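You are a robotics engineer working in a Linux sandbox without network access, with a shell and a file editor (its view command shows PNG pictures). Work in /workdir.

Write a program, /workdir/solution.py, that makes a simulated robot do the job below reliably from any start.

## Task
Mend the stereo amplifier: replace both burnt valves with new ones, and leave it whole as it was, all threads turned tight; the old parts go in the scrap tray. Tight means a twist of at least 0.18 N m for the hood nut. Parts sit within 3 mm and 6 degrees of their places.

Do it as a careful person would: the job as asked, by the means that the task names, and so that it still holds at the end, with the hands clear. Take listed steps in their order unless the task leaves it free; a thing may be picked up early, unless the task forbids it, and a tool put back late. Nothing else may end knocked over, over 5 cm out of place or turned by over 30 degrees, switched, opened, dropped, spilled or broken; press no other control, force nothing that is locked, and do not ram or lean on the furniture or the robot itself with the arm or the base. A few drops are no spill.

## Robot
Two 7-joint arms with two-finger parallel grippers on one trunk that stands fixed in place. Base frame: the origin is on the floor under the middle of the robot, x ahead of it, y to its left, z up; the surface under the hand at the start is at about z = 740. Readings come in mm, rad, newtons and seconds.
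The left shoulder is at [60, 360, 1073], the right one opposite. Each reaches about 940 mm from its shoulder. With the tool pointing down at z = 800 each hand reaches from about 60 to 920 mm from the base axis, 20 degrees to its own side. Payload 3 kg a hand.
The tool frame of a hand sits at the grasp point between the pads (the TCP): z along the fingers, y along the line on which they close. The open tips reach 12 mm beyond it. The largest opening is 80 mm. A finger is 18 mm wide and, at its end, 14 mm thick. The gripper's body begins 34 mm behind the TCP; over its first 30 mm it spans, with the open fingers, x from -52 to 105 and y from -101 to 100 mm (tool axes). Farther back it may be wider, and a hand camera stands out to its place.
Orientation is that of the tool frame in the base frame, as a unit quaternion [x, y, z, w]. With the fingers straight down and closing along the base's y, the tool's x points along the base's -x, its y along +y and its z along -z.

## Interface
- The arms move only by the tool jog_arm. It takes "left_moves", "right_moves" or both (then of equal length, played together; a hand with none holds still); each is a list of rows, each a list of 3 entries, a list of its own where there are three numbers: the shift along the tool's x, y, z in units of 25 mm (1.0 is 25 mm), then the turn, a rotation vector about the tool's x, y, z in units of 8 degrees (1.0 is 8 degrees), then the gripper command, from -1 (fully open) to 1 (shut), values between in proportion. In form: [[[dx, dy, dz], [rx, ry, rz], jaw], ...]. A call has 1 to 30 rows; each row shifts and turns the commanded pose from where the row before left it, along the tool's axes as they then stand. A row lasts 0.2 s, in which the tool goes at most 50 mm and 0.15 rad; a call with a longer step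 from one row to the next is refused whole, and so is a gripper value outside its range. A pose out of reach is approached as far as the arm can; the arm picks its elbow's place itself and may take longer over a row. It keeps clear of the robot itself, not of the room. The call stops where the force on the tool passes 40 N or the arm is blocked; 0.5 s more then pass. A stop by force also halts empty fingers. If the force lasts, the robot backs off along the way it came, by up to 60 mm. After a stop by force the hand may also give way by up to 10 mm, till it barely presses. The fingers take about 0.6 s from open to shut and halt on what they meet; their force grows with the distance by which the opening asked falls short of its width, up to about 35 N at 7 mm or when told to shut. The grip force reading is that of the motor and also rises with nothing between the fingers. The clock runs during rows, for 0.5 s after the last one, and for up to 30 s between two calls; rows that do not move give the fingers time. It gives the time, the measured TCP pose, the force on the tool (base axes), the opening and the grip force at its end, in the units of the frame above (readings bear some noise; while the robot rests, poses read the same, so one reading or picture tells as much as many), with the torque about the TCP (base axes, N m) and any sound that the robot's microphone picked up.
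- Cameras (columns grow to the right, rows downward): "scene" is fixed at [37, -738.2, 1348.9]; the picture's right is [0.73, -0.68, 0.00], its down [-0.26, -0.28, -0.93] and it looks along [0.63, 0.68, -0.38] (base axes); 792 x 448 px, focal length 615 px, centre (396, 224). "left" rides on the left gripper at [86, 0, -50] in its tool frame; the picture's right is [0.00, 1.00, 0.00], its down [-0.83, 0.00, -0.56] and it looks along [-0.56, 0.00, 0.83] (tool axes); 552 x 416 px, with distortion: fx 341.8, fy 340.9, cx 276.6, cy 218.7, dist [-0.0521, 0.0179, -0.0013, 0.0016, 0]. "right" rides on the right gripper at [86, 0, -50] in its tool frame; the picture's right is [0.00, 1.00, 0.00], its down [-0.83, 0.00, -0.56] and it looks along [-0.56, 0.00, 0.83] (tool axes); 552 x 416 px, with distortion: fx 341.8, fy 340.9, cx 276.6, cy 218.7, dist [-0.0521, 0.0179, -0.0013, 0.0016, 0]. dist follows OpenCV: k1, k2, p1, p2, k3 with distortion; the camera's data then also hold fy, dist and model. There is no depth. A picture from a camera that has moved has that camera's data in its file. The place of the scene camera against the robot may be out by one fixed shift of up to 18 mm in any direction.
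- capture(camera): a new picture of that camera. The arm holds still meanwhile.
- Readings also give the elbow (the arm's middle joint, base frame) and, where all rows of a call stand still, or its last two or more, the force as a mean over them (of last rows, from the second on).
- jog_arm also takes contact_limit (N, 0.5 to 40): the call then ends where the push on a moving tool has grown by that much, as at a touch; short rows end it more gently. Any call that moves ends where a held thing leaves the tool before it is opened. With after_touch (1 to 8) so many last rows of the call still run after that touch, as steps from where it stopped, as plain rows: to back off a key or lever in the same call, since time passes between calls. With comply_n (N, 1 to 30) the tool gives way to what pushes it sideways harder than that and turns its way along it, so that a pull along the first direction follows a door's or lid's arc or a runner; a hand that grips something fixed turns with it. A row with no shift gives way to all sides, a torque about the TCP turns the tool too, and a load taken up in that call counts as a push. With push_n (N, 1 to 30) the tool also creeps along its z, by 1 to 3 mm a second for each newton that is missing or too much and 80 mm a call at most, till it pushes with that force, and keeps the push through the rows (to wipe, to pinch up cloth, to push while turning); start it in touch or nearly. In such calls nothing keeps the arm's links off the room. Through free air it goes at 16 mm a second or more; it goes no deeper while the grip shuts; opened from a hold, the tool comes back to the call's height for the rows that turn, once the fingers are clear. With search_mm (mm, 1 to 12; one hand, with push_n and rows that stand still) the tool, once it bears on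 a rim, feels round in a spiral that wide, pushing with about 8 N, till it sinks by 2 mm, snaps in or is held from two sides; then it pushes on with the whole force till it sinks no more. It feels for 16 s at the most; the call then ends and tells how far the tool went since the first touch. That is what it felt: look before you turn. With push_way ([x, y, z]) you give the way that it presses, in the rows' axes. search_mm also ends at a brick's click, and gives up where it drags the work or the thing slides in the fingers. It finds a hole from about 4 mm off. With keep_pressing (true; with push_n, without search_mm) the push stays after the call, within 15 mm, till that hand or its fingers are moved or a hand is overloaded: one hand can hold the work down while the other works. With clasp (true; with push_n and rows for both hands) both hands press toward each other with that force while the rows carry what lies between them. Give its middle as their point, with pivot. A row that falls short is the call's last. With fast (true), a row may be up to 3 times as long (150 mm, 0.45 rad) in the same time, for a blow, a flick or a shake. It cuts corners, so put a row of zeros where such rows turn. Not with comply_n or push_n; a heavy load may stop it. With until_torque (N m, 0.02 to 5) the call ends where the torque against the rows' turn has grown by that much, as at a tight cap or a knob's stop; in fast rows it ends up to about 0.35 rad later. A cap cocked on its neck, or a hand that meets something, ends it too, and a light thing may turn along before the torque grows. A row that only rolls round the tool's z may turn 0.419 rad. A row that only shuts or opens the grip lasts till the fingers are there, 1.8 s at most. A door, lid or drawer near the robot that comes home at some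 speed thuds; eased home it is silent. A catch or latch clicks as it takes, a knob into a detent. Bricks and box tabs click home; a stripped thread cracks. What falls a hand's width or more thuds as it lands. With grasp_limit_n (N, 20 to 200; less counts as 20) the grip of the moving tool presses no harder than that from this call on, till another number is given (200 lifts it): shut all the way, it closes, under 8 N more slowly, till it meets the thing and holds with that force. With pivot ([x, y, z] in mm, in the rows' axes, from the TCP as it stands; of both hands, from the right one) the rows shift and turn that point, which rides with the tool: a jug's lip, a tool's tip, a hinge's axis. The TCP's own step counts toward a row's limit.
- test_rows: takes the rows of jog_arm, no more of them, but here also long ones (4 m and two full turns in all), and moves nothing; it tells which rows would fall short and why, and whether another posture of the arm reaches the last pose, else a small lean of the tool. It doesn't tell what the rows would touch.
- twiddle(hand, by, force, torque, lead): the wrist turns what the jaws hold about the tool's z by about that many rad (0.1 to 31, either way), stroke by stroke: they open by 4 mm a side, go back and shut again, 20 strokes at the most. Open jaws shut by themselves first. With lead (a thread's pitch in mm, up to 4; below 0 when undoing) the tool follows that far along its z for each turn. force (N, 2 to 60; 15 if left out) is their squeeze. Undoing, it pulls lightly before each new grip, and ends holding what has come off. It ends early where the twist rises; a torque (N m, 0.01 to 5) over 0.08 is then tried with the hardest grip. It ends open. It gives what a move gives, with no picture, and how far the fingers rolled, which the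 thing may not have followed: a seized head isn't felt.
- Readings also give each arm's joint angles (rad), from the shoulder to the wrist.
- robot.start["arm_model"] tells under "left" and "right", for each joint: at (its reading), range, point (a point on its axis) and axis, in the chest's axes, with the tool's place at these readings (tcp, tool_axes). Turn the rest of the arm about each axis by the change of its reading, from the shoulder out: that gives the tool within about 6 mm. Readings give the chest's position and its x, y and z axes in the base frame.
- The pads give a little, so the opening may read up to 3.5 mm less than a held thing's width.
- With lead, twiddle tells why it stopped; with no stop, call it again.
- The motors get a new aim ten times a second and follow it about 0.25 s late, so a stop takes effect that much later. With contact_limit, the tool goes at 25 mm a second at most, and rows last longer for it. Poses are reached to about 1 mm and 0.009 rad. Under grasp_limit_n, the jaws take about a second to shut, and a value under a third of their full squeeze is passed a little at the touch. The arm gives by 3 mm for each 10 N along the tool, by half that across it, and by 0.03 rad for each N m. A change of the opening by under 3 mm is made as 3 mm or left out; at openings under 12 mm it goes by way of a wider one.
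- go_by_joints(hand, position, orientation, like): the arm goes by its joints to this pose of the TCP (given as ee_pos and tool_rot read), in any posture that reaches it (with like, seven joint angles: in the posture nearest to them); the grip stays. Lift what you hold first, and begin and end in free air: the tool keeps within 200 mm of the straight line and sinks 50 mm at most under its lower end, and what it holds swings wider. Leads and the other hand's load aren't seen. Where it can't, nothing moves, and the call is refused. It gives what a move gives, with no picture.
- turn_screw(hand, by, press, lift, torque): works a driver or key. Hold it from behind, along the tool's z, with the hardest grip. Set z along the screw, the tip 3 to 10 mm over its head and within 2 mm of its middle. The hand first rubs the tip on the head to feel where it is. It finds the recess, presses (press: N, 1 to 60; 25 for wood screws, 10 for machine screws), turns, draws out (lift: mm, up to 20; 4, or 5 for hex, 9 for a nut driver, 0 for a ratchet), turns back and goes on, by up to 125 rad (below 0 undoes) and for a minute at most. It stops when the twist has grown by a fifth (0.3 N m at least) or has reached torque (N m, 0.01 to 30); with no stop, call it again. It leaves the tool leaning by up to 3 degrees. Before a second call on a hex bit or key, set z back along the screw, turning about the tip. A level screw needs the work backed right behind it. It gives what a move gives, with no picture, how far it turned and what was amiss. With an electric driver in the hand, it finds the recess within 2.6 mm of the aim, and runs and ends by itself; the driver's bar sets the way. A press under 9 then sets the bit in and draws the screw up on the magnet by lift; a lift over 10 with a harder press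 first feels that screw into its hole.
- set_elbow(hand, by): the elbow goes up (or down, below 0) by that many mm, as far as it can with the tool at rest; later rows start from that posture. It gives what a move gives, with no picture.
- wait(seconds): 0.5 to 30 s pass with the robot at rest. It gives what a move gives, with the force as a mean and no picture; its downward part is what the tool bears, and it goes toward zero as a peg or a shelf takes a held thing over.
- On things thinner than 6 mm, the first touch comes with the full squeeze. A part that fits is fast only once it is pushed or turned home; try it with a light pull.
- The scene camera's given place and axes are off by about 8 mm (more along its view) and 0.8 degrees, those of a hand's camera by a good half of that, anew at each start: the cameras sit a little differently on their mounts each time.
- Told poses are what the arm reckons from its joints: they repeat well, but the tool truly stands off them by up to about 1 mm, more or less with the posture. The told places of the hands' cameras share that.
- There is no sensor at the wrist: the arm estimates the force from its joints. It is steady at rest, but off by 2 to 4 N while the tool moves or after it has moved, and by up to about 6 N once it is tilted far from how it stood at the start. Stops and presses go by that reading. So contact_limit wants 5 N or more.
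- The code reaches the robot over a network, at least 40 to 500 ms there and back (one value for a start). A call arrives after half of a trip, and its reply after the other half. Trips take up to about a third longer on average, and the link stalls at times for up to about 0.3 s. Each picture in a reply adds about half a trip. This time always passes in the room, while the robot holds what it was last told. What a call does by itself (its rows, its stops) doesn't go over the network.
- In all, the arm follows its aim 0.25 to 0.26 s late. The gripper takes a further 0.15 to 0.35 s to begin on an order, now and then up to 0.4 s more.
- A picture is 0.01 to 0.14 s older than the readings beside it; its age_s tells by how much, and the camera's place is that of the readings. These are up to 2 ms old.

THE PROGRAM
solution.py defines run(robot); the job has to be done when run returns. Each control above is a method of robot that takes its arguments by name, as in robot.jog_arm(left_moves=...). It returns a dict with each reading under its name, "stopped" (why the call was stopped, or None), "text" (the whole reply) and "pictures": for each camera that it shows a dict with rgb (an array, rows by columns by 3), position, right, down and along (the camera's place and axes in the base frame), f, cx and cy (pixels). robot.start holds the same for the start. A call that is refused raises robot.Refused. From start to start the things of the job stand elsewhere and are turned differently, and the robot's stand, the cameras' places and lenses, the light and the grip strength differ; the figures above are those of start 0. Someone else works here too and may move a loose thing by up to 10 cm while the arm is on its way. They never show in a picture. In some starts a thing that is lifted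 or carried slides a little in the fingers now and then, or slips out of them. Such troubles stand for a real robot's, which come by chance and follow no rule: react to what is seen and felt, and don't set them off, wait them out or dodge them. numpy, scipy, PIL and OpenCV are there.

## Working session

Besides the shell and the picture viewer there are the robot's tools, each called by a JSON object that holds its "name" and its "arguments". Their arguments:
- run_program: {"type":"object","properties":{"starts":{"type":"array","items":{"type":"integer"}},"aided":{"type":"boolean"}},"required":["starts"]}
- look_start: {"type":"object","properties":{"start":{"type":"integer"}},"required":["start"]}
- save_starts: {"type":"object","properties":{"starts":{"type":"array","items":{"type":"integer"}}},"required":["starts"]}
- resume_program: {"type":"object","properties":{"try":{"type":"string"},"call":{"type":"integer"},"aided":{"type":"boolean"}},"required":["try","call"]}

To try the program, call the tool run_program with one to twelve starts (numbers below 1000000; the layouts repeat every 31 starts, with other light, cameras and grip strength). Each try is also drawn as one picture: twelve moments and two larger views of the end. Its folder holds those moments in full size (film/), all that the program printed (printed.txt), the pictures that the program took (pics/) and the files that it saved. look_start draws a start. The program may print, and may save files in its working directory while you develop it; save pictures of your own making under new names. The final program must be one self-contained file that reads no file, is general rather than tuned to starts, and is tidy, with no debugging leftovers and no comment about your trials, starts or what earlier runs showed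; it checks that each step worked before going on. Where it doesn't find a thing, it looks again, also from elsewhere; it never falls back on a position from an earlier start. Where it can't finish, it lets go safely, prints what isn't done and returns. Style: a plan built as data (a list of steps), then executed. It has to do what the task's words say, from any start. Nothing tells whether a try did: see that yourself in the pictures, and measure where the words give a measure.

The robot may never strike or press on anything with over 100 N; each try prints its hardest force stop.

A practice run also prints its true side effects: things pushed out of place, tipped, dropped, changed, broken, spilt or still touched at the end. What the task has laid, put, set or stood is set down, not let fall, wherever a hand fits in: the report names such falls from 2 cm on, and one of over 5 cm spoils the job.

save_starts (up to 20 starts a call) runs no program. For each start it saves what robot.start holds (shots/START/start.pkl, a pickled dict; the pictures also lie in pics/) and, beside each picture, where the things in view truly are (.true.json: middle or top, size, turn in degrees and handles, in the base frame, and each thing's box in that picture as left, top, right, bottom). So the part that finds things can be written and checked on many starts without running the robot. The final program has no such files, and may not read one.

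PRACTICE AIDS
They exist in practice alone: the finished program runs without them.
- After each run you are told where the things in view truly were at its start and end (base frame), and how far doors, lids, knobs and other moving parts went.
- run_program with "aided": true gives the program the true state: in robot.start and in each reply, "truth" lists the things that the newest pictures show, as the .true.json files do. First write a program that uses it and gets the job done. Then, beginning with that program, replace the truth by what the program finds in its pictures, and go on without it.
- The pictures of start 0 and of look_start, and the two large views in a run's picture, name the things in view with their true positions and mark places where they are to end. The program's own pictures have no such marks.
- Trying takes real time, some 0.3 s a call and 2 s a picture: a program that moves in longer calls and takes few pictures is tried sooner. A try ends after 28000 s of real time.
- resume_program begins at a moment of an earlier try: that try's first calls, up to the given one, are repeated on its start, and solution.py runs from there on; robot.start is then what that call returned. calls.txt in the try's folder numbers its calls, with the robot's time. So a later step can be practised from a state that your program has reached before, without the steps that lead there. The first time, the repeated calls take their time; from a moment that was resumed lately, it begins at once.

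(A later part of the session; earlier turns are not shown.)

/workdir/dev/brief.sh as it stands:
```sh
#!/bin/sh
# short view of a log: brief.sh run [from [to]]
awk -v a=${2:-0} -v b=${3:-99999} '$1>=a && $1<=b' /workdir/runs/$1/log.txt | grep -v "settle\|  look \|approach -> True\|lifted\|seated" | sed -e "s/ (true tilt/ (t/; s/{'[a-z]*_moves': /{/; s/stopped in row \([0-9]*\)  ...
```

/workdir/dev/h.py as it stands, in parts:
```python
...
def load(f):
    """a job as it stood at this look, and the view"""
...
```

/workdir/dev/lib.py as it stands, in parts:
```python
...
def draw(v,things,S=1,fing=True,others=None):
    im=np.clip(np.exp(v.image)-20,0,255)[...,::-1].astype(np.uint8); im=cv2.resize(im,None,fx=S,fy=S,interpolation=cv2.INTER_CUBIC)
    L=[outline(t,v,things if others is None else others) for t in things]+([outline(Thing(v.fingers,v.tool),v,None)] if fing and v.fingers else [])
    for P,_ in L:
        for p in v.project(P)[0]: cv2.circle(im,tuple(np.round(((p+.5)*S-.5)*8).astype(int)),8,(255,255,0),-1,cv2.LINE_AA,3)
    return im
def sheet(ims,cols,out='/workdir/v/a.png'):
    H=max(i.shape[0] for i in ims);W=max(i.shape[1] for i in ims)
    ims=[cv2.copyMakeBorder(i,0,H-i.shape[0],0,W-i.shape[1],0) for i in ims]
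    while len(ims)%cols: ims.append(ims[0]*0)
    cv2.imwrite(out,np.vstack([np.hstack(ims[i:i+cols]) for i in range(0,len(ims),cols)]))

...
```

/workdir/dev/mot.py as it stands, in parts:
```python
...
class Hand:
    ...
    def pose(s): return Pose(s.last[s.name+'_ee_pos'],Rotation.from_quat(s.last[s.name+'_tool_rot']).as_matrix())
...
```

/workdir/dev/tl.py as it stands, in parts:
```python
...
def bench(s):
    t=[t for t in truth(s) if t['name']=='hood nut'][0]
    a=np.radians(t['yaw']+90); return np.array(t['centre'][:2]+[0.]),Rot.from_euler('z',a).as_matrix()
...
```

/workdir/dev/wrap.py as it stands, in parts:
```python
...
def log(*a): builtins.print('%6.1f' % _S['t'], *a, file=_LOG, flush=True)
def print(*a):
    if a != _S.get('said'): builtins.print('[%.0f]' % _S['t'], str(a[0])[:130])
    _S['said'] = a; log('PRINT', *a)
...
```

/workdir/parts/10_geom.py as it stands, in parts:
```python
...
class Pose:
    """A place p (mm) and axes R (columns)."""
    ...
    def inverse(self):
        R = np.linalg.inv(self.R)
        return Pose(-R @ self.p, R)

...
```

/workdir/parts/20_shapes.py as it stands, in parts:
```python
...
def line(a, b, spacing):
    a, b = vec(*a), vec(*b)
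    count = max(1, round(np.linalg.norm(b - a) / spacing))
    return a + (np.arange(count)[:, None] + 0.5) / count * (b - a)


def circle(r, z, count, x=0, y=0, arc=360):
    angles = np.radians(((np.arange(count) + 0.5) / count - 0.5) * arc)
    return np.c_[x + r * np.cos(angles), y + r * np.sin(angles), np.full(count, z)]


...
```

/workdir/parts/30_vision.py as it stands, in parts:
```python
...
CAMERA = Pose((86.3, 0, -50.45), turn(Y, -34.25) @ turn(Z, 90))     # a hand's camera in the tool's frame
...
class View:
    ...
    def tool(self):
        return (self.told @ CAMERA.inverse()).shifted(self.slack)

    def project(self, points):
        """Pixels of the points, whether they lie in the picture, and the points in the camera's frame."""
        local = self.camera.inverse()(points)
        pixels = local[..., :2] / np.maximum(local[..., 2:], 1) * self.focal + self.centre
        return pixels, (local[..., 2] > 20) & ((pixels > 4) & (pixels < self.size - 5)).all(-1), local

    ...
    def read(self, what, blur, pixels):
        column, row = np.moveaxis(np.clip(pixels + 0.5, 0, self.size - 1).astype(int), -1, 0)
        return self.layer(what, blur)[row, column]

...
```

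{"name": "run_program", "arguments": {"starts": [0,4,8,18,20,26], "aided": true}}

```text
start 0: the program ran to its end; ended at 758 s after 319 calls; force stops 0; side effects: none; picture: runs/020_start0/film.png
truly, at the start (base frame, mm): valve hood middle [754.0, 52.0, 862.0], turned -90.0 degrees; new valve middle [816.0, 355.0, 763.0], turned 1.0 degrees; new valve middle [847.0, 253.0, 763.0], turned 138.0 degrees; hood nut middle [754.0, 52.0, 881.0], turned -90.0 degrees; burnt valve middle [754.0, 94.0, 834.0], turned -90.0 degrees; burnt valve middle [754.0, 10.0, 834.0], turned -90.0 degrees; scrap top [779.0, -228.0, 752.0], turned -90.0 degrees; valve holder middle [769.0, 312.0, 758.0], turned -90.0 degrees; scrap tray middle [779.0, -228.0, 765.0], turned -90.0 degrees; stereo amplifier middle [782.0, 52.0, 817.0], turned -90.0 degrees
truly, at the end (base frame, mm): valve hood middle [754.0, 51.0, 862.0], turned -90.0 degrees; new valve middle [754.0, 10.0, 834.0], turned -66.0 degrees; new valve middle [754.0, 94.0, 834.0], turned 115.0 degrees; hood nut middle [795.0, 531.0, 748.0], turned -127.0 degrees; burnt valve middle [740.0, -232.0, 768.0], turned 3.0 degrees; burnt valve middle [779.0, -214.0, 768.0], turned 170.0 degrees; scrap top [779.0, -228.0, 752.0], turned -90.0 degrees
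truly, parts that move: teal mailer right front ear turns from 90 (shut) to 0 (open) degrees: -0 at the start, -0 to -0 on the way, -0 at the end; teal mailer front wall turns from 90 (shut) to 0 (open) degrees: 0 at the start, 0 to 0 on the way, 0 at the end; teal mailer left front ear turns from 90 (shut) to 0 (open) degrees: -0 at the start, -0 to -0 on the way, -0 at the end
[707] While trying to screw the hood nut on tight: the nut slipped out of the fingers.
[751] While trying to screw the hood nut on tight: no grip on the nut was found.
[758] Not done: screw the hood nut on tight; take the hands clear.
robot 758 s, real 1265 s, cpu 102 s, 319 calls, 49 looks

start 4: the program ran to its end; ended at 868 s after 293 calls; force stops 0; side effects: none; picture: runs/020_start4/film.png
truly, at the start (base frame, mm): valve hood middle [604.0, -148.0, 862.0], turned -90.0 degrees; new valve middle [641.0, 182.0, 764.0], turned 154.0 degrees; new valve middle [651.0, 44.0, 764.0], turned -2.0 degrees; hood nut middle [604.0, -148.0, 881.0], turned -90.0 degrees; burnt valve middle [604.0, -106.0, 834.0], turned -90.0 degrees; burnt valve middle [604.0, -190.0, 834.0], turned -90.0 degrees; scrap top [629.0, -428.0, 752.0], turned -90.0 degrees; valve holder middle [619.0, 112.0, 758.0], turned -90.0 degrees; scrap tray middle [629.0, -428.0, 765.0], turned -90.0 degrees; stereo amplifier middle [632.0, -148.0, 817.0], turned -90.0 degrees
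truly, at the end (base frame, mm): valve hood middle [605.0, -148.0, 862.0], turned -90.0 degrees; new valve middle [604.0, -190.0, 834.0], turned -28.0 degrees; new valve middle [604.0, -106.0, 834.0], turned 117.0 degrees; hood nut middle [604.0, -148.0, 881.0], turned 64.0 degrees; burnt valve middle [628.0, -390.0, 768.0], turned 88.0 degrees; burnt valve middle [631.0, -447.0, 768.0], turned 88.0 degrees; scrap top [629.0, -428.0, 752.0], turned -90.0 degrees
truly, parts that move: teal mailer right front ear turns from 90 (shut) to 0 (open) degrees: -0 at the start, -0 to -0 on the way, -0 at the end; teal mailer front wall turns from 90 (shut) to 0 (open) degrees: 0 at the start, 0 to 0 on the way, 0 at the end; teal mailer left front ear turns from 90 (shut) to 0 (open) degrees: -0 at the start, -0 to -0 on the way, -0 at the end
[868] The amplifier is mended.
robot 868 s, real 1503 s, cpu 114 s, 293 calls, 44 looks

start 8: the program ran to its end; ended at 1060 s after 351 calls; force stops 0; side effects: none; picture: runs/020_start8/film.png
truly, at the start (base frame, mm): valve hood middle [704.0, 2.0, 862.0], turned -90.0 degrees; new valve middle [714.0, 338.0, 764.0], turned 10.0 degrees; new valve middle [719.0, 234.0, 798.0], turned -90.0 degrees; hood nut middle [704.0, 2.0, 881.0], turned -90.0 degrees; burnt valve middle [704.0, 44.0, 834.0], turned -90.0 degrees; burnt valve middle [704.0, -40.0, 834.0], turned -90.0 degrees; scrap top [729.0, -278.0, 752.0], turned -90.0 degrees; scrap tray middle [729.0, -278.0, 765.0], turned -90.0 degrees; stereo amplifier middle [732.0, 2.0, 817.0], turned -90.0 degrees; valve holder middle [719.0, 262.0, 758.0], turned -90.0 degrees
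truly, at the end (base frame, mm): valve hood middle [703.0, 2.0, 862.0], turned -90.0 degrees; new valve middle [704.0, 44.0, 834.0], turned 27.0 degrees; new valve middle [704.0, -40.0, 834.0], turned 64.0 degrees; hood nut middle [704.0, 2.0, 881.0], turned 18.0 degrees; burnt valve middle [737.0, -233.0, 768.0], turned -88.0 degrees; burnt valve middle [731.0, -312.0, 768.0], turned 87.0 degrees; scrap top [729.0, -278.0, 752.0], turned -90.0 degrees
truly, parts that move: teal mailer right front ear turns from 90 (shut) to 0 (open) degrees: -0 at the start, -0 to -0 on the way, -0 at the end; teal mailer front wall turns from 90 (shut) to 0 (open) degrees: 0 at the start, 0 to 0 on the way, 0 at the end; teal mailer left front ear turns from 90 (shut) to 0 (open) degrees: -0 at the start, -0 to -0 on the way, -0 at the end
[1060] The amplifier is mended.
robot 1060 s, real 1848 s, cpu 107 s, 351 calls, 56 looks

start 18: the program ran to its end; ended at 881 s after 303 calls; force stops 0; side effects: none; picture: runs/020_start18/film.png
truly, at the start (base frame, mm): valve hood middle [499.0, -426.0, 862.0], turned -135.0 degrees; new valve middle [698.0, -148.0, 763.0], turned 112.0 degrees; new valve middle [639.0, -310.0, 763.0], turned -140.0 degrees; hood nut middle [499.0, -426.0, 881.0], turned -135.0 degrees; burnt valve middle [529.0, -396.0, 834.0], turned -135.0 degrees; burnt valve middle [470.0, -455.0, 834.0], turned -135.0 degrees; scrap top [319.0, -641.0, 752.0], turned -135.0 degrees; stereo amplifier middle [519.0, -446.0, 817.0], turned -135.0 degrees; kit board middle [538.0, -465.0, 744.0], turned -135.0 degrees; scrap tray middle [319.0, -641.0, 765.0], turned -135.0 degrees
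truly, at the end (base frame, mm): valve hood middle [499.0, -426.0, 862.0], turned -135.0 degrees; new valve middle [470.0, -455.0, 834.0], turned 111.0 degrees; new valve middle [529.0, -395.0, 834.0], turned 102.0 degrees; hood nut middle [499.0, -426.0, 881.0], turned 58.0 degrees; burnt valve middle [346.0, -615.0, 768.0], turned 43.0 degrees; burnt valve middle [306.0, -656.0, 768.0], turned 43.0 degrees; scrap top [319.0, -641.0, 752.0], turned -135.0 degrees
truly, parts that move: teal mailer right front ear turns from 90 (shut) to 0 (open) degrees: -0 at the start, -0 to -0 on the way, -0 at the end; teal mailer front wall turns from 90 (shut) to 0 (open) degrees: 0 at the start, 0 to 0 on the way, 0 at the end
[881] The amplifier is mended.
robot 881 s, real 1540 s, cpu 98 s, 303 calls, 45 looks

start 20: the program ran to its end; ended at 1177 s after 581 calls; force stops 0; side effects: none; picture: runs/020_start20/film.png
truly, at the start (base frame, mm): valve hood middle [754.0, 2.0, 862.0], turned -90.0 degrees; new valve middle [788.0, 332.0, 764.0], turned 177.0 degrees; new valve middle [808.0, 205.0, 764.0], turned 59.0 degrees; hood nut middle [754.0, 2.0, 881.0], turned -90.0 degrees; burnt valve middle [754.0, 44.0, 834.0], turned -90.0 degrees; burnt valve middle [754.0, -40.0, 834.0], turned -90.0 degrees; scrap top [779.0, -278.0, 752.0], turned -90.0 degrees
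truly, at the end (base frame, mm): valve hood middle [910.0, 279.0, 758.0], turned -96.0 degrees; new valve middle [754.0, -39.0, 834.0], turned -66.0 degrees; new valve middle [755.0, 45.0, 835.0], turned 52.0 degrees; hood nut middle [688.0, -178.0, 756.0], turned -127.0 degrees; burnt valve middle [738.0, -283.0, 768.0], turned 2.0 degrees; burnt valve middle [782.0, -263.0, 768.0], turned 168.0 degrees; scrap top [779.0, -278.0, 752.0], turned -90.0 degrees
truly, parts that move: teal mailer right front ear turns from 90 (shut) to 0 (open) degrees: -0 at the start, -0 to -0 on the way, -0 at the end; teal mailer front wall turns from 90 (shut) to 0 (open) degrees: 0 at the start, 0 to 0 on the way, 0 at the end; teal mailer left front ear turns from 90 (shut) to 0 (open) degrees: -0 at the start, -0 to -0 on the way, -0 at the end
[704] While trying to put the hood back on: the amplifier is not where it was.
[1167] While trying to put the hood back on: no grip on the hood was found.
[1176] Not done: put the hood back on; screw the hood nut on tight; take the hands clear.
robot 1176 s, real 2249 s, cpu 181 s, 581 calls, 108 looks

start 26: the program ran to its end; ended at 895 s after 299 calls; force stops 0; side effects: none; picture: runs/020_start26/film.png
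truly, at the start (base frame, mm): valve hood middle [754.0, 52.0, 862.0], turned -90.0 degrees; new valve middle [704.0, 379.0, 764.0], turned -68.0 degrees; new valve middle [781.0, 223.0, 764.0], turned -34.0 degrees; hood nut middle [754.0, 52.0, 881.0], turned -90.0 degrees; burnt valve middle [754.0, 94.0, 834.0], turned -90.0 degrees; burnt valve middle [754.0, 10.0, 834.0], turned -90.0 degrees; scrap top [779.0, -228.0, 752.0], turned -90.0 degrees; scrap tray middle [779.0, -228.0, 765.0], turned -90.0 degrees; valve holder middle [769.0, 312.0, 758.0], turned -90.0 degrees
truly, at the end (base frame, mm): valve hood middle [754.0, 52.0, 862.0], turned -90.0 degrees; new valve middle [754.0, 95.0, 834.0], turned 75.0 degrees; new valve middle [755.0, 10.0, 834.0], turned -85.0 degrees; hood nut middle [754.0, 52.0, 881.0], turned -39.0 degrees; burnt valve middle [738.0, -225.0, 768.0], turned 3.0 degrees; burnt valve middle [782.0, -213.0, 768.0], turned 168.0 degrees; scrap top [779.0, -228.0, 752.0], turned -90.0 degrees
truly, parts that move: teal mailer front wall turns from 90 (shut) to 0 (open) degrees: 0 at the start, 0 to 0 on the way, 0 at the end
[895] The amplifier is mended.
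robot 895 s, real 1519 s, cpu 94 s, 299 calls, 44 looks
```

```bash
cd /workdir; W=200 dev/brief.sh 020_start0 680; echo; W=200 dev/brief.sh 020_start20 640 900 | head -70
```

```text
 680.6 seen hood [751.1 52.1 887.8] tilt 0.4 yaw -0.0 ERR [-0.9 -0.9 1.8] (t 0 yaw -90.0) moved 1.0 mm 0.2 deg
 680.6 seen amplifier [780.5 51.8 818.3] tilt 0.0 yaw -0.1 ERR [-1.5 -0.2 1.3] (t 0 yaw -90.0) moved 0.9 mm 0.1 deg
 682.1 hover -> [1.1 1.2 0. ] 0.2 deg
 684.9 #271 jog_arm {9, 'contact_limit': 5} [754.1 51.2 866.9] F [-0.5 0.4 2.3] w 43.7 | @9 TOUCH
 684.9 release hood [753.2 50.8 863.7] tilt 0.2 yaw 0.1 ERR [-0.8 -0.2 1.7] (t 0 yaw -90.0) w 43.7
 689.3 seen hood [752.7 50.7 863.6] tilt 0.1 yaw -0.2 ERR [-1.3 -0.3 1.6] (t 0 yaw -90.0) moved 0.5 mm 0.4 deg
 689.3 STEP screw the hood nut on tight #275
 689.3 approach left nut [687.5 422. 757.7] tilt 0.0 dir 128 ERR [-1.5 -1. 1.7] (t 0 yaw 27.0) lean 0 cost 0.0 [0. 0. 7.5]
 696.4 seen nut [687.2 422.1 757.8] tilt 0.0 dir 128 ERR [-1.8 -0.9 1.8] (t 0 yaw 27.0) moved 0.3 mm 0.0 deg
 701.0 #282 jog_arm {10, 'contact_limit': 8} [687.6 421.6 765.4] F [-0.9 -0.7 2.4] w 47.9 | None | 
 704.5 hover left [752.5 51.9 888.3] cost 0.0
 706.9 #286 jog_arm {19} [704.1 325.9 918.4] F [-1.1 0.5 1.4] w 0.0 | @9 the held thing left the tool | thud 
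 706.9 PRINT While trying to screw the hood nut on tight: the nut slipped out of the fingers.
 706.9 recover
 708.2 FIND nut [703.7 326.4 910.6] tilt 0.3 dir -87 ERR [ -91.3 -204.6 162.6] (t 180 yaw -127.0)
 716.1 sight 0.00 nut none
 724.1 sight 0.70 nut [793.5 530.5 743.6] tilt 3.5 dir 76 ERR [-1.5 -0.5 -4.4] (t 180 yaw -127.0)
 738.0 sight 0.96 nut [793.8 530. 747.8] tilt 4.4 dir 148 ERR [-1.2 -1. -0.2] (t 180 yaw -127.0)
 738.0 seen nut [793.8 530. 747.8] tilt 4.4 dir 148 ERR [-1.2 -1. -0.2] (t 180 yaw -127.0) 
 738.0 approach left nut [793.8 530. 747.8] tilt 4.4 dir 148 ERR [-1.2 -1. -0.2] (t 180 yaw -127.0) lean 20 cost 5.5 [-3.8 0. 10.3]
 750.8 seen nut [793.6 531.4 747.5] tilt 4.5 dir 85 ERR [-1.4 0.4 -0.5] (t 180 yaw -127.0) moved 1.4 mm 4.7 deg
 750.8 approach -> False
 750.8 PRINT While trying to screw the hood nut on tight: no grip on the nut was found.
 750.8 recover
 750.8 PRINT While trying to screw the hood nut on tight: no grip on the nut was found.
 750.8 recover
 750.8 PRINT While trying to screw the hood nut on tight: no grip on the nut was found.
 750.8 recover
 750.8 PRINT While trying to screw the hood nut on tight: no grip on the nut was found.
 750.8 STEP let go and take the hands clear #317
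 750.8 recover
 757.8 PRINT Not done: screw the hood nut on tight; take the hands clear.

 641.0 seen new valve [689.9 211.8 764.2] tilt 92.0 dir 81 ERR [0.9 0.8 1.2] (t 92 yaw 161.0) moved 4.2 mm 1.0 deg
 641.0 approach left new valve [689.9 211.8 764.2] tilt 92.0 dir 81 ERR [0.9 0.8 1.2] (t 92 yaw 161.0) lean 45 cost 1.5 [-2.8 0. 24.8]
 650.8 seen new valve [689.9 211.1 763.9] tilt 92.0 dir 80 ERR [0.9 0.1 0.9] (t 92 yaw 161.0) moved 0.8 mm 0.5 deg
 655.6 #249 jog_arm {10, 'contact_limit': 8} [694.3 235.4 765.3] F [ 1.4 -6.7 -0.5] w 36.8 | None | 
 658.7 hover left [755.2 43.9 833.3] cost 1.8
 668.2 seen new valve [756.4 42.7 860.2] tilt 2.4 dir -177 ERR [ 0.4 -1.3 -0.8] (t 2 yaw 51.0) moved 2.3 mm 2.0 deg
 668.2 seen amplifier [782.6 2.1 817. ] tilt 0.0 yaw -0.1 ERR [0.6 0.1 0. ] (t 0 yaw -90.0) moved 0.8 mm 0.4 deg
 669.9 hover -> [-0.2 2.1 1.1] 2.0 deg
 671.5 #258 jog_arm {4, 'contact_limit': 6} [756. 48.6 875.3] F [ 1.7 -4.6 -0.9] w 27.8 | None | 
 675.8 #259 jog_arm {5, 'push_n': 22, 'search_mm': 4} [757.4 48.8 859.2] F [-0.2 -4.2 0.3] w 27.8 | @5 it sank and bears again, or is held from two sides | snap 
 675.8 release new valve [755.6 44. 834.1] tilt 1.4 dir 35 ERR [ 0.6 -1. -0.9] (t 2 yaw 52.0) w 27.8
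 680.2 seen new valve [756.3 45.1 835.1] tilt 1.9 dir 7 ERR [1.3 0.1 0.1] (t 2 yaw 52.0) moved 1.6 mm 0.9 deg
 680.2 STEP put the hood back on #263
 680.2 approach left hood [686.5 367.4 757.8] tilt 0.6 yaw 135.1 ERR [ 0.5 -0.6 -0.2] (t 0 yaw 45.0) lean 0 cost 1.0 [ 0. 0. -7.]
 688.3 seen hood [686.8 367.5 758. ] tilt 0.5 yaw 135.0 ERR [ 0.8 -0.5 -0. ] (t 0 yaw 45.0) moved 0.4 mm 0.2 deg
 693.0 #270 jog_arm {10, 'contact_limit': 8} [687.2 367.4 761.4] F [-0.1 -1. -0.1] w 65.9 | None | 
 696.8 hover left [754.6 2.2 873. ] cost 2.3
 704.0 seen hood [755.5 2.8 886.8] tilt 0.7 yaw -0.5 ERR [ 0.5 -0.2 -0.2] (t 1 yaw -90.0) moved 1.2 mm 0.9 deg
 704.0 NOT SEEN amplifier [782.6 2.1 817. ] tilt 0.0 yaw -0.1 ERR [0.6 0.1 0. ] (t 0 yaw -90.0) moved 0.0 mm 0.0 deg
 704.0 PRINT While trying to put the hood back on: the amplifier is not where it was.
 704.0 recover
 704.0 FIND amplifier [782.6 2.1 817. ] tilt 0.0 yaw -0.1 ERR [0.6 0.1 0. ] (t 0 yaw -90.0)
 713.1 sight 0.27 amplifier [781.8 -5. 818.5] tilt 0.0 yaw 6.6 ERR [-0.2 -7. 1.5] (t 0 yaw -90.0)
 723.9 sight 0.62 amplifier [781.8 1.9 816.9] tilt 0.0 yaw -0.1 ERR [-0.2 -0.1 -0.1] (t 0 yaw -90.0)
 735.4 sight 0.51 amplifier [781.8 1.2 816.1] tilt 0.0 yaw -0.1 ERR [-0.2 -0.8 -0.9] (t 0 yaw -90.0)
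 750.2 sight 0.65 amplifier [783.6 2.5 815.2] tilt 0.0 yaw -0.3 ERR [ 1.6 0.5 -1.8] (t 0 yaw -90.0)
 761.2 sight 0.59 amplifier [782.1 1.9 816.5] tilt 0.0 yaw -0.0 ERR [ 0.1 -0.1 -0.5] (t 0 yaw -90.0)
 771.4 sight 0.87 amplifier [782.4 1.8 816.4] tilt 0.0 yaw 0.0 ERR [ 0.4 -0.2 -0.6] (t 0 yaw -90.0)
 771.4 seen amplifier [782.4 1.8 816.4] tilt 0.0 yaw 0.0 ERR [ 0.4 -0.2 -0.6] (t 0 yaw -90.0) 
 775.1 hover left [686.9 368.1 768.2] cost 2.5
 781.3 NOT SEEN hood [688.2 368.5 787.8] tilt 0.2 yaw 134.9 ERR [-0.8 1.5 -0.2] (t 0 yaw 45.0) moved 0.0 mm 0.0 deg
 782.8 hover -> [0. 0. 0.] 0.0 deg
 786.7 #332 jog_arm {12, 'contact_limit': 5} [689.4 367.9 761.5] F [ 0.8 -1.3 0.4] w 43.8 | @12 TOUCH
 787.6 release hood [688.2 368.6 759.2] tilt 0.2 yaw 134.9 ERR [-0.8 1.6 0.2] (t 0 yaw 45.0) w 43.8
 791.9 seen hood [689.7 366.9 758.1] tilt 0.5 yaw 135.6 ERR [-0.3 -0.1 0.1] (t 0 yaw 46.0) moved 2.5 mm 1.0 deg
 791.9 approach left hood [689.7 366.9 758.1] tilt 0.5 yaw 135.6 ERR [-0.3 -0.1 0.1] (t 0 yaw 46.0) lean 0 cost 0.7 [ 0. 0. -7.]
 796.4 seen hood [689.8 367. 758.1] tilt 0.6 yaw 135.6 ERR [-0.2 -0. 0.1] (t 0 yaw 46.0) moved 0.2 mm 0.1 deg
 801.1 #344 jog_arm {10, 'contact_limit': 8} [689.4 366.1 762.3] F [ 0.3 -1.1 0.7] w 65.9 | None | 
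 804.7 hover left [754.4 1.8 872.4] cost 2.1
 811.9 seen hood [756.8 1.3 885.7] tilt 0.7 yaw -0.4 ERR [ 0.8 0.3 -0.3] (t 1 yaw -90.0) moved 1.0 mm 0.8 deg
 811.9 NOT SEEN amplifier [782.4 1.8 816.4] tilt 0.0 yaw 0.0 ERR [ 0.4 -0.2 -0.6] (t 0 yaw -90.0) moved 0.0 mm 0.0 deg
 811.9 PRINT While trying to put the hood back on: the amplifier is not where it was.
 811.9 recover
 811.9 FIND amplifier [782.4 1.8 816.4] tilt 0.0 yaw 0.0 ERR [ 0.4 -0.2 -0.6] (t 0 yaw -90.0)
 821.3 sight 0.57 amplifier [781.8 2. 816.8] tilt 0.0 yaw -0.2 ERR [-0.2 -0. -0.2] (t 0 yaw -90.0)
 832.1 sight 0.64 amplifier [781.9 1.8 816.6] tilt 0.0 yaw -0.0 ERR [-0.1 -0.2 -0.4] (t 0 yaw -90.0)
 844.2 sight 0.50 amplifier [781.9 1.3 816.2] tilt 0.0 yaw -0.1 ERR [-0.1 -0.7 -0.8] (t 0 yaw -90.0)
 859.5 sight 0.68 amplifier [783.2 1.6 815.6] tilt 0.0 yaw -0.6 ERR [ 1.2 -0.4 -1.4] (t 0 yaw -90.0)
 870.4 sight 0.59 amplifier [781.9 2. 816.9] tilt 0.0 yaw -0.1 ERR [-0.1 -0. -0.1] (t 0 yaw -90.0)
 881.0 sight 0.56 amplifier [780.2 -1. 815.5] tilt 0.0 yaw 2.5 ERR [-1.8 -3. -1.5] (t 0 yaw -90.0)
 892.5 sight 0.23 amplifier [791.9 34.7 817.6] tilt 0.0 yaw 10.1 ERR [ 9.9 32.7 0.6] (t 0 yaw -90.0)
```

```bash
cd /workdir; grep -n "  look" runs/020_start20/log.txt | awk '$2>690 && $2<800' | cut -c1-150; grep "settle" runs/020_start20/log.txt | awk '$1>690 && $1<790' | cut -c1-150 | head -40; grep "  look" runs/020_start0/log.txt | tail -8 | cut -c1-150;  W=200 dev/brief.sh 020_start20 1000 | tail -42
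```

```text
304: 704.0   look 42 left #276 [754.5   2.3 889.7] axis [  -1    0 -100] w 43.8 q [ 0.5  1.  -0.   1.   0.   1.2 -1.1]
314: 708.1   look 43 left #280 [ 743.9   62.3 1002. ] axis [   0    0 -100] w 43.8 q [ 0.5  0.7 -0.1  1.2  0.1  1.2 -1. ]
315: 713.1   look 44 left #284 [ 752.4    2.2 1009.7] axis [ 26   0 -97] w 43.8 q [ 0.4  0.7  0.2  1.3 -0.3  0.9 -2.5]
321: 718.6   look 45 left #288 [ 736.1   -0.1 1008.6] axis [ 26   0 -97] w 43.8 q [ 0.4  0.6  0.2  1.4 -0.3  0.9 -2.5]
322: 723.9   look 46 left #292 [ 727.8   60.3 1001.1] axis [   1    0 -100] w 43.8 q [ 0.5  0.6 -0.1  1.3  0.1  1.2 -1. ]
328: 730.2   look 47 left #296 [ 727.9  235.5 1001.1] axis [   1    0 -100] w 43.8 q [ 0.3  0.5 -0.2  1.6  0.1  1.1 -1.3]
329: 735.4   look 48 left #300 [ 739.9  175.6 1008.8] axis [-25  -9 -97] w 43.8 q [ 0.4  0.8 -0.3  1.1  0.3  1.5  0.5]
335: 742.6   look 49 left #304 [ 618.6 -174.5  977.3] axis [ 26   0 -97] w 43.8 q [ 1.   0.7 -0.3  1.3  0.   0.9  0.8]
336: 750.2   look 50 left #308 [ 678.1 -152.6 1000.3] axis [ 47 -17 -86] w 43.8 q [ 0.5  0.7  0.2  1.4 -0.6  0.6 -2.4]
342: 756.1   look 51 left #312 [754.4   2.5 987.7] axis [ 26   0 -97] w 43.8 q [ 0.3  0.7  0.2  1.3 -0.4  0.9 -2.5]
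343: 761.2   look 52 left #316 [745.9  62.1 980.3] axis [   1    0 -100] w 43.8 q [ 0.4  0.7 -0.   1.2  0.   1.2 -1. ]
349: 768.1   look 53 left #320 [836.9  41.2 977.1] axis [ 24  -9 -97] w 43.8 q [ 0.5  1.  -0.2  0.9  0.1  1.  -0. ]
350: 771.4   look 54 left #324 [857.6  77.3 977.8] axis [ 20 -17 -97] w 43.8 q [ 0.3  1.1 -0.1  0.7  0.2  1.1 -0.4]
358: 781.3   look 55 left #329 [689.3 368.2 790.7] axis [   0   -1 -100] w 43.8 q [ 0.4  0.7 -0.4  1.9  0.4  0.6  0.5]
366: 791.9   look 56 left #337 [689.5 368.1 816.6] axis [   0   -1 -100] w 59.8 q [ 0.4  0.7 -0.4  1.9  0.4  0.7  0.5]
372: 796.4   look 57 left #342 [689.7 367.5 816.6] axis [   0   -1 -100] w 65.9 q [ 0.4  0.7 -0.4  1.9  0.4  0.7  0.5]
 704.0     settle 0.78 0.81/75 c 1.00 hood [755.5   2.8 886.8] tilt 0.7 yaw -0.5 ERR [ 0.5 -0.2 -0.2] (true tilt 1 yaw -90.0)
 704.0     settle 0.80 0.83/75 c 1.00 hood [755.7   2.8 886.9] tilt 0.7 yaw -0.3 ERR [ 0.7 -0.2 -0.1] (true tilt 1 yaw -90.0)
 704.0     settle 0.37 0.39/70 c 1.00 hood [754.4  -5.9 884.8] tilt 12.2 yaw 5.8 ERR [-0.6 -8.9 -2.2] (true tilt 1 yaw -90.0)
 704.0     settle 0.55 0.56/122 c 0.20 amplifier [782.8   2.3 816.3] tilt 0.0 yaw -0.1 ERR [ 0.8  0.3 -0.7] (true tilt 0 yaw -90.0)
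 713.1     settle 0.15 0.15/479 c 0.47 amplifier [781.8  -5.  818.5] tilt 0.0 yaw 6.6 ERR [-0.2 -7.   1.5] (true tilt 0 yaw -90.0)
 713.1     settle 0.12 0.12/446 c 0.30 amplifier [831.2 -96.5 816.4] tilt 0.0 yaw -86.1 ERR [ 49.2 -98.5  -0.6] (true tilt 0 yaw -90.0)
 713.1     settle 0.12 0.12/481 c 0.37 amplifier [779.5  -8.6 813.8] tilt 0.0 yaw -7.0 ERR [ -2.5 -10.6  -3.2] (true tilt 0 yaw -90.0)
 713.1     settle 0.20 0.20/377 c 0.17 amplifier [857.7  17.1 816.4] tilt 0.0 yaw -0.3 ERR [75.7 15.1 -0.6] (true tilt 0 yaw -90.0)
 723.9     settle 0.51 0.51/445 c 0.47 amplifier [781.8   1.9 816.9] tilt 0.0 yaw -0.1 ERR [-0.2 -0.1 -0.1] (true tilt 0 yaw -90.0)
 723.9     settle 0.16 0.16/460 c 0.23 amplifier [775.  -13.7 816. ] tilt 0.0 yaw 14.2 ERR [ -7.  -15.7  -1. ] (true tilt 0 yaw -90.0)
 723.9     settle 0.22 0.22/361 c 0.22 amplifier [840.9   1.9 816.5] tilt 0.0 yaw -0.2 ERR [58.9 -0.1 -0.5] (true tilt 0 yaw -90.0)
 723.9     settle 0.14 0.14/316 c 0.32 amplifier [823.  115.1 817.6] tilt 0.0 yaw 91.7 ERR [ 41.  113.1   0.6] (true tilt 0 yaw -90.0)
 735.4     settle 0.41 0.41/371 c 0.41 amplifier [781.8   1.2 816.1] tilt 0.0 yaw -0.1 ERR [-0.2 -0.8 -0.9] (true tilt 0 yaw -90.0)
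 735.4     settle 0.15 0.15/384 c 0.39 amplifier [788.1  42.4 819.5] tilt 0.0 yaw 9.5 ERR [ 6.1 40.4  2.5] (true tilt 0 yaw -90.0)
 735.4     settle 0.16 0.16/408 c 0.35 amplifier [797.4  12.5 812.7] tilt 0.0 yaw 26.9 ERR [15.4 10.5 -4.3] (true tilt 0 yaw -90.0)
 735.4     settle 0.16 0.16/413 c 0.33 amplifier [782.5  50.1 817.4] tilt 0.0 yaw -1.6 ERR [ 0.5 48.1  0.4] (true tilt 0 yaw -90.0)
 750.2     settle 0.18 0.19/339 c 0.45 amplifier [823.3  29.4 819.2] tilt 0.0 yaw 85.2 ERR [41.3 27.4  2.2] (true tilt 0 yaw -90.0)
 750.2     settle 0.57 0.58/381 c 0.31 amplifier [783.6   2.5 815.2] tilt 0.0 yaw -0.3 ERR [ 1.6  0.5 -1.8] (true tilt 0 yaw -90.0)
 750.2     settle 0.19 0.19/336 c 0.30 amplifier [748.3  36.9 815.9] tilt 0.0 yaw 84.6 ERR [-33.7  34.9  -1.1] (true tilt 0 yaw -90.0)
 750.2     settle 0.14 0.14/431 c 0.27 amplifier [796.7 -26.8 816.5] tilt 0.0 yaw -84.4 ERR [ 14.7 -28.8  -0.5] (true tilt 0 yaw -90.0)
 761.2     settle 0.47 0.48/435 c 0.49 amplifier [782.1   1.9 816.5] tilt 0.0 yaw -0.0 ERR [ 0.1 -0.1 -0.5] (true tilt 0 yaw -90.0)
 761.2     settle 0.10 0.10/428 c 0.38 amplifier [ 821.5 -101.6  819.5] tilt 0.0 yaw -89.0 ERR [  39.5 -103.6    2.5] (true tilt 0 yaw -90.0)
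 761.2     settle 0.20 0.20/332 c 0.23 amplifier [862.1   2.  816.7] tilt 0.0 yaw 0.0 ERR [80.1 -0.  -0.3] (true tilt 0 yaw -90.0)
 761.2     settle 0.13 0.13/426 c 0.10 amplifier [822.   53.3 815.4] tilt 0.0 yaw -89.8 ERR [40.  51.3 -1.6] (true tilt 0 yaw -90.0)
 771.4     settle 0.66 0.68/180 c 0.81 amplifier [782.4   1.8 816.4] tilt 0.0 yaw 0.0 ERR [ 0.4 -0.2 -0.6] (true tilt 0 yaw -90.0)
 771.4     settle 0.17 0.18/159 c 0.92 amplifier [774.2 -77.2 814. ] tilt 0.0 yaw -10.9 ERR [ -7.8 -79.2  -3. ] (true tilt 0 yaw -90.0)
 771.4     settle 0.20 0.20/168 c 0.81 amplifier [ 781.2 -104.5  817.8] tilt 0.0 yaw -2.7 ERR [  -0.8 -106.5    0.8] (true tilt 0 yaw -90.0)
 771.4     settle 0.14 0.15/152 c 0.77 amplifier [ 770.4 -109.4  817.2] tilt 0.0 yaw -18.3 ERR [ -11.6 -111.4    0.2] (true tilt 0 yaw -90.0)
 781.3     settle 0.17 0.17/68 c 0.37 hood [687.9 368.1 788.3] tilt 0.6 yaw 135.3 ERR [-1.1  1.1  0.3] (true tilt 0 yaw 45.0)
 781.3     settle 0.12 0.12/78 c 0.98 hood [691.2 371.3 788.6] tilt 52.3 yaw 134.9 ERR [2.2 4.3 0.6] (true tilt 0 yaw 45.0)
 781.3     settle 0.14 0.14/81 c 0.96 hood [697.7 376.7 778.4] tilt 37.6 yaw 135.0 ERR [ 8.7  9.7 -9.6] (true tilt 0 yaw 45.0)
 696.4   look 42 left #280 [688.4 423.  819.4] axis [   0    0 -100] w 47.9 q [ 0.1  0.6 -0.2  1.9  0.2  0.7 -0.9]
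 711.2   look 43 left #291 [ 704.7  325.3 1009.5] axis [-20  17 -97] w 39.9 q [ 0.3  0.5 -0.3  1.5 -0.   1.4 -0.6]
 716.1   look 44 left #295 [ 702.3  325.6 1009.2] axis [ 20  17 -97] w 39.9 q [ 0.2  0.3 -0.1  1.9 -0.2  0.8 -2.2]
 719.1   look 45 left #299 [ 737.5  402.2 1010.9] axis [ 20  17 -97] w 39.9 q [ 0.1  0.4 -0.1  1.8 -0.2  0.8 -2.4]
 724.1   look 46 left #303 [ 739.7  402.1 1010.8] axis [-20  17 -97] w 39.9 q [ 0.3  0.6 -0.4  1.3  0.   1.4 -0.8]
 728.1   look 47 left #307 [804.7 466.6 976.6] axis [ -9  49 -87] w 39.9 q [ 0.2  0.8 -0.4  1.1 -0.3  1.3 -1.4]
 738.0   look 48 left #312 [782.7 470.  977.9] axis [   0    0 -100] w 39.9 q [ 0.3  0.8 -0.6  1.3  0.4  1.2  1. ]
 750.8   look 49 left #317 [785.4 509.7 810.9] axis [ 12  30 -95] w 47.9 q [ 0.4  1.  -0.7  1.5  0.4  0.6  1.1]
1003.0 seen hood [755.6 3.1 883.6] tilt 0.4 yaw -0.9 ERR [ 0.6 -0.9 -0.4] (t 0 yaw -91.0) moved 2.7 mm 0.7 deg
1003.0 NOT SEEN amplifier [783.2 1.6 815.6] tilt 0.0 yaw -0.6 ERR [ 1.2 -0.4 -1.4] (t 0 yaw -90.0) moved 0.0 mm 0.0 deg
1003.0 PRINT While trying to put the hood back on: the amplifier is not where it was.
1003.0 recover
1003.0 FIND amplifier [783.2 1.6 815.6] tilt 0.0 yaw -0.6 ERR [ 1.2 -0.4 -1.4] (t 0 yaw -90.0)
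1012.3 sight 0.56 amplifier [781.9 1.2 816.5] tilt 0.0 yaw -0.1 ERR [-0.1 -0.8 -0.5] (t 0 yaw -90.0)
1023.2 sight 0.52 amplifier [781.7 1.4 816.6] tilt 0.0 yaw -0.1 ERR [-0.3 -0.6 -0.4] (t 0 yaw -90.0)
1035.1 sight 0.28 amplifier [783.5 12.3 814.6] tilt 0.0 yaw 0.6 ERR [ 1.5 10.3 -2.4] (t 0 yaw -90.0)
1050.6 sight 0.67 amplifier [783.5 1.8 815.1] tilt 0.0 yaw -0.5 ERR [ 1.5 -0.2 -1.9] (t 0 yaw -90.0)
1061.7 sight 0.57 amplifier [782.1 1.6 816.5] tilt 0.0 yaw -0.1 ERR [ 0.1 -0.4 -0.5] (t 0 yaw -90.0)
1072.3 sight 0.51 amplifier [779.3 -1.4 815.2] tilt 0.0 yaw 3.4 ERR [-2.7 -3.4 -1.8] (t 0 yaw -90.0)
1083.8 sight 0.66 amplifier [781.5 3. 817.8] tilt 0.0 yaw 0.1 ERR [-0.5 1. 0.8] (t 0 yaw -90.0)
1105.2 sight 0.40 amplifier [784.4 -3.5 815.7] tilt 0.0 yaw 6.5 ERR [ 2.4 -5.5 -1.3] (t 0 yaw -90.0)
1123.6 sight 0.00 amplifier none
1139.2 sight 0.00 amplifier none
1153.9 #566 jog_arm {19} [880.5 318.8 995.1] F [ 0.2 1.2 -1.1] w 19.2 | @14 the held thing left the tool | thud 
1157.6 sight 0.00 amplifier none
1157.6 seen amplifier [783.5 1.8 815.1] tilt 0.0 yaw -0.5 ERR [ 1.5 -0.2 -1.9] (t 0 yaw -90.0) 
1157.6 FIND hood [884.2 320.8 989.2] tilt 26.0 yaw -19.3 ERR [-25.8 41.8 231.2] (t 0 yaw -96.0)
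1166.7 sight 1.17 hood [910.1 278.8 759. ] tilt 0.3 yaw -5.9 ERR [ 0.1 -0.2 1. ] (t 0 yaw -96.0)
1166.7 seen hood [910.1 278.8 759. ] tilt 0.3 yaw -5.9 ERR [ 0.1 -0.2 1. ] (t 0 yaw -96.0) 
1166.7 PRINT While trying to put the hood back on: no grip on the hood was found.
1166.7 recover
1171.4 PRINT While trying to put the hood back on: no grip on the hood was found.
1171.4 STEP let go and take the hands clear #579
1171.4 recover
1176.5 PRINT Not done: put the hood back on; screw the hood nut on tight; take the hands clear.
```

```bash
cd /workdir; export OMP_NUM_THREADS=1; R=runs/020_start20; python - <<'EOF'
exec(open('/workdir/dev/h.py').read())
ims=[]
for r,n in(('020_start20',42),('020_start20',43),('020_start20',55),('020_start0',47),('020_start0',49),('020_start20',108)):
    J,v=load(f'runs/{r}/v{n:03d}.pkl'); ims.append(draw(v,[t for t in J.things if t.known],1))
sheet(ims,3)
EOF
```

```text
(no output)
```

View /workdir/v/a.png

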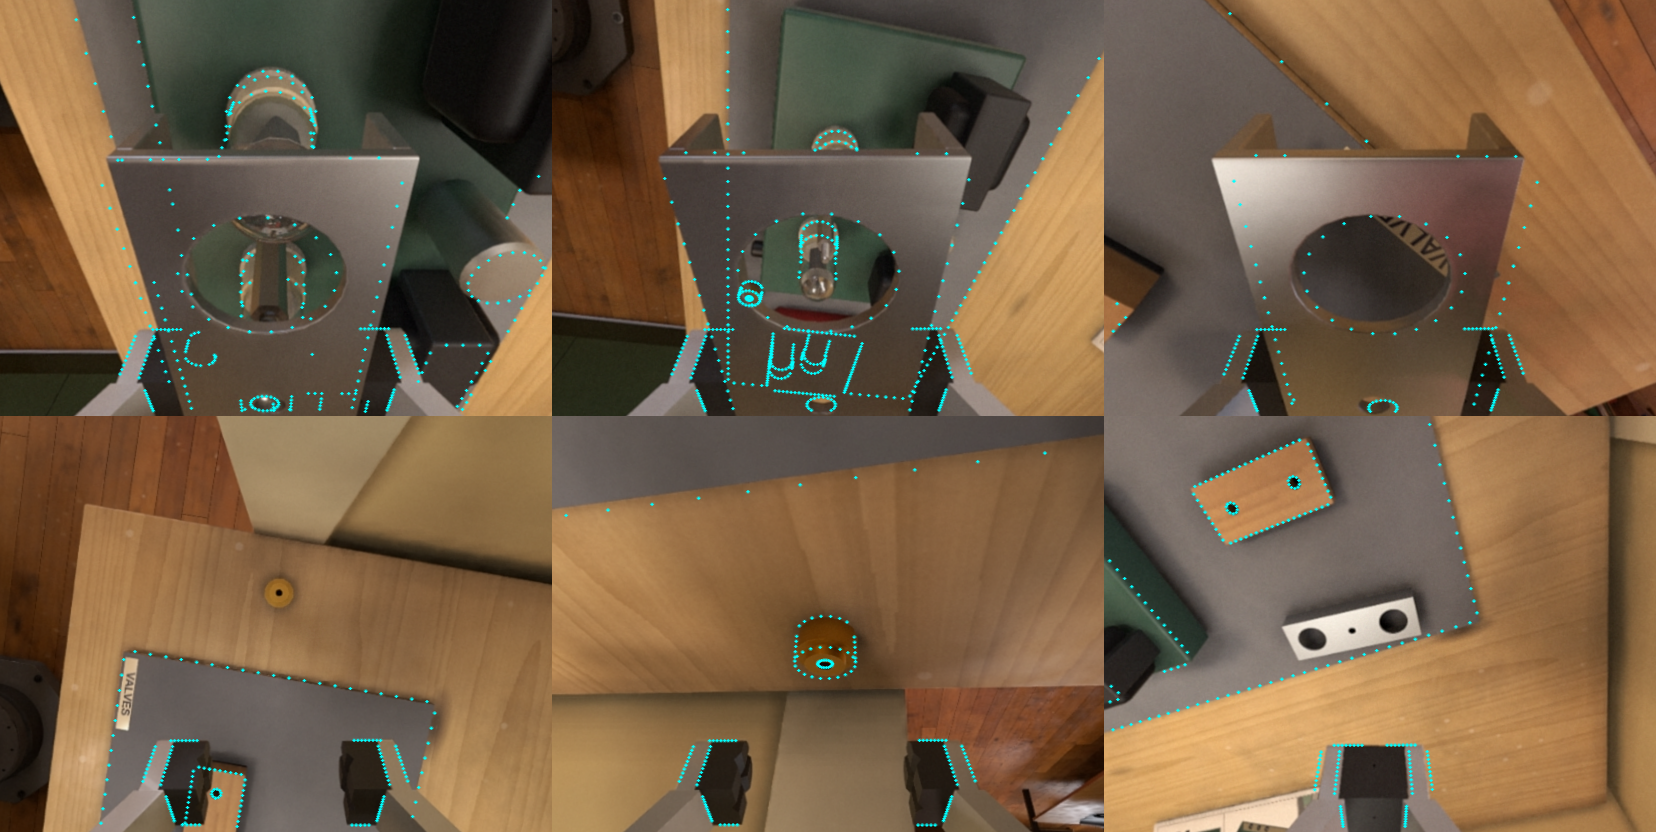

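```bash
cd /workdir; export OMP_NUM_THREADS=1; python - <<'EOF'
exec(open('/workdir/dev/h.py').read())
J,v=load('runs/020_start20/v055.pkl'); print(v.tool.p, (v.tool.inverse()@J.hood.pose).p)
J,v=load('runs/020_start20/v054.pkl'); print(v.tool.p, (v.tool.inverse()@J.hood.pose).p)
d=pickle.load(open('runs/020_start20/v055.pkl','rb')); print({k:(x if k!='rgb' else 0) for k,x in d['pic'].items()})
# how far the capture's pose differs from the last jog reply, over all looks
import re
D=[]
for r in sorted(glob.glob('runs/020*')+glob.glob('runs/019*')):
    for l in open(r+'/log.txt'):
        m=re.match(r' *[\d.]+ +look (\d+) \w+ #\d+ \[([^\]]*)\]',l)
        if m:
            d=pickle.load(open(f'{r}/v{int(m.group(1)):03d}.pkl','rb')); p=d['pic']
            told=Pose(p['position'],np.transpose([p['right'],p['down'],p['along']]))
            D.append((np.linalg.norm((told@CAMERA.inverse()).p+d['bias']-np.array(m.group(2).split(),float)),r[-11:],m.group(1)))
D.sort(); print(len(D),np.percentile([d[0] for d in D],[50,80,90,95,99]),D[-8:])
ims=[]
for n in(47,48,49):
    J,v=load(f'runs/020_start0/v{n:03d}.pkl'); im=draw(v,[],1,False)
    for y,c in((530,(0,255,0)),(600,(0,255,255)),(680,(0,0,255))):
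        for x in(-75,0,75):
            P=J.bench.pose(line((x,y,-8),(x,y,500),6)); px,ok,_=v.project(P)
            for p in px[ok]: cv2.circle(im,tuple(p.astype(int)),1,c,-1)
    ims.append(im)
sheet(ims,3)
EOF
```

```text
[690.38 367.5  790.82] [ 0.94  2.26 -7.52]
[858.96  76.8  978.41] [ 2.12  0.47 -7.4 ]
{'position': array([630.1, 306.7, 842.4]), 'right': array([-0.71,  0.7 , -0.  ]), 'down': array([0.58, 0.6 , 0.55]), 'along': array([ 0.39,  0.39, -0.83]), 'f': 341.8, 'cx': 276.6, 'cy': 218.7, 'fy': 340.9, 'dist': array([-0.05,  0.02, -0.  ,  0.  ,  0.  ]), 'model': 'radial', 'age_s': 0.034, 'rgb': 0}
445 [1.11 1.5  1.6  1.71 1.87] [(np.float64(1.796021899571131), '/020_start0', '5'), (np.float64(1.8088960518602177), '/020_start0', '12'), (np.float64(1.8358199948678922), '/020_start0', '29'), (np.float64(1.8997854541664336), '/020_start0', '45'), (np.float64(1.9008353576025898), '/020_start0', '4'), (np.float64(1.9099015103929853), '/020_start0', '27'), (np.float64(2.028910711641457), '/020_start0', '39'), (np.float64(2.206464651550633), '/020_start0', '13')]
```

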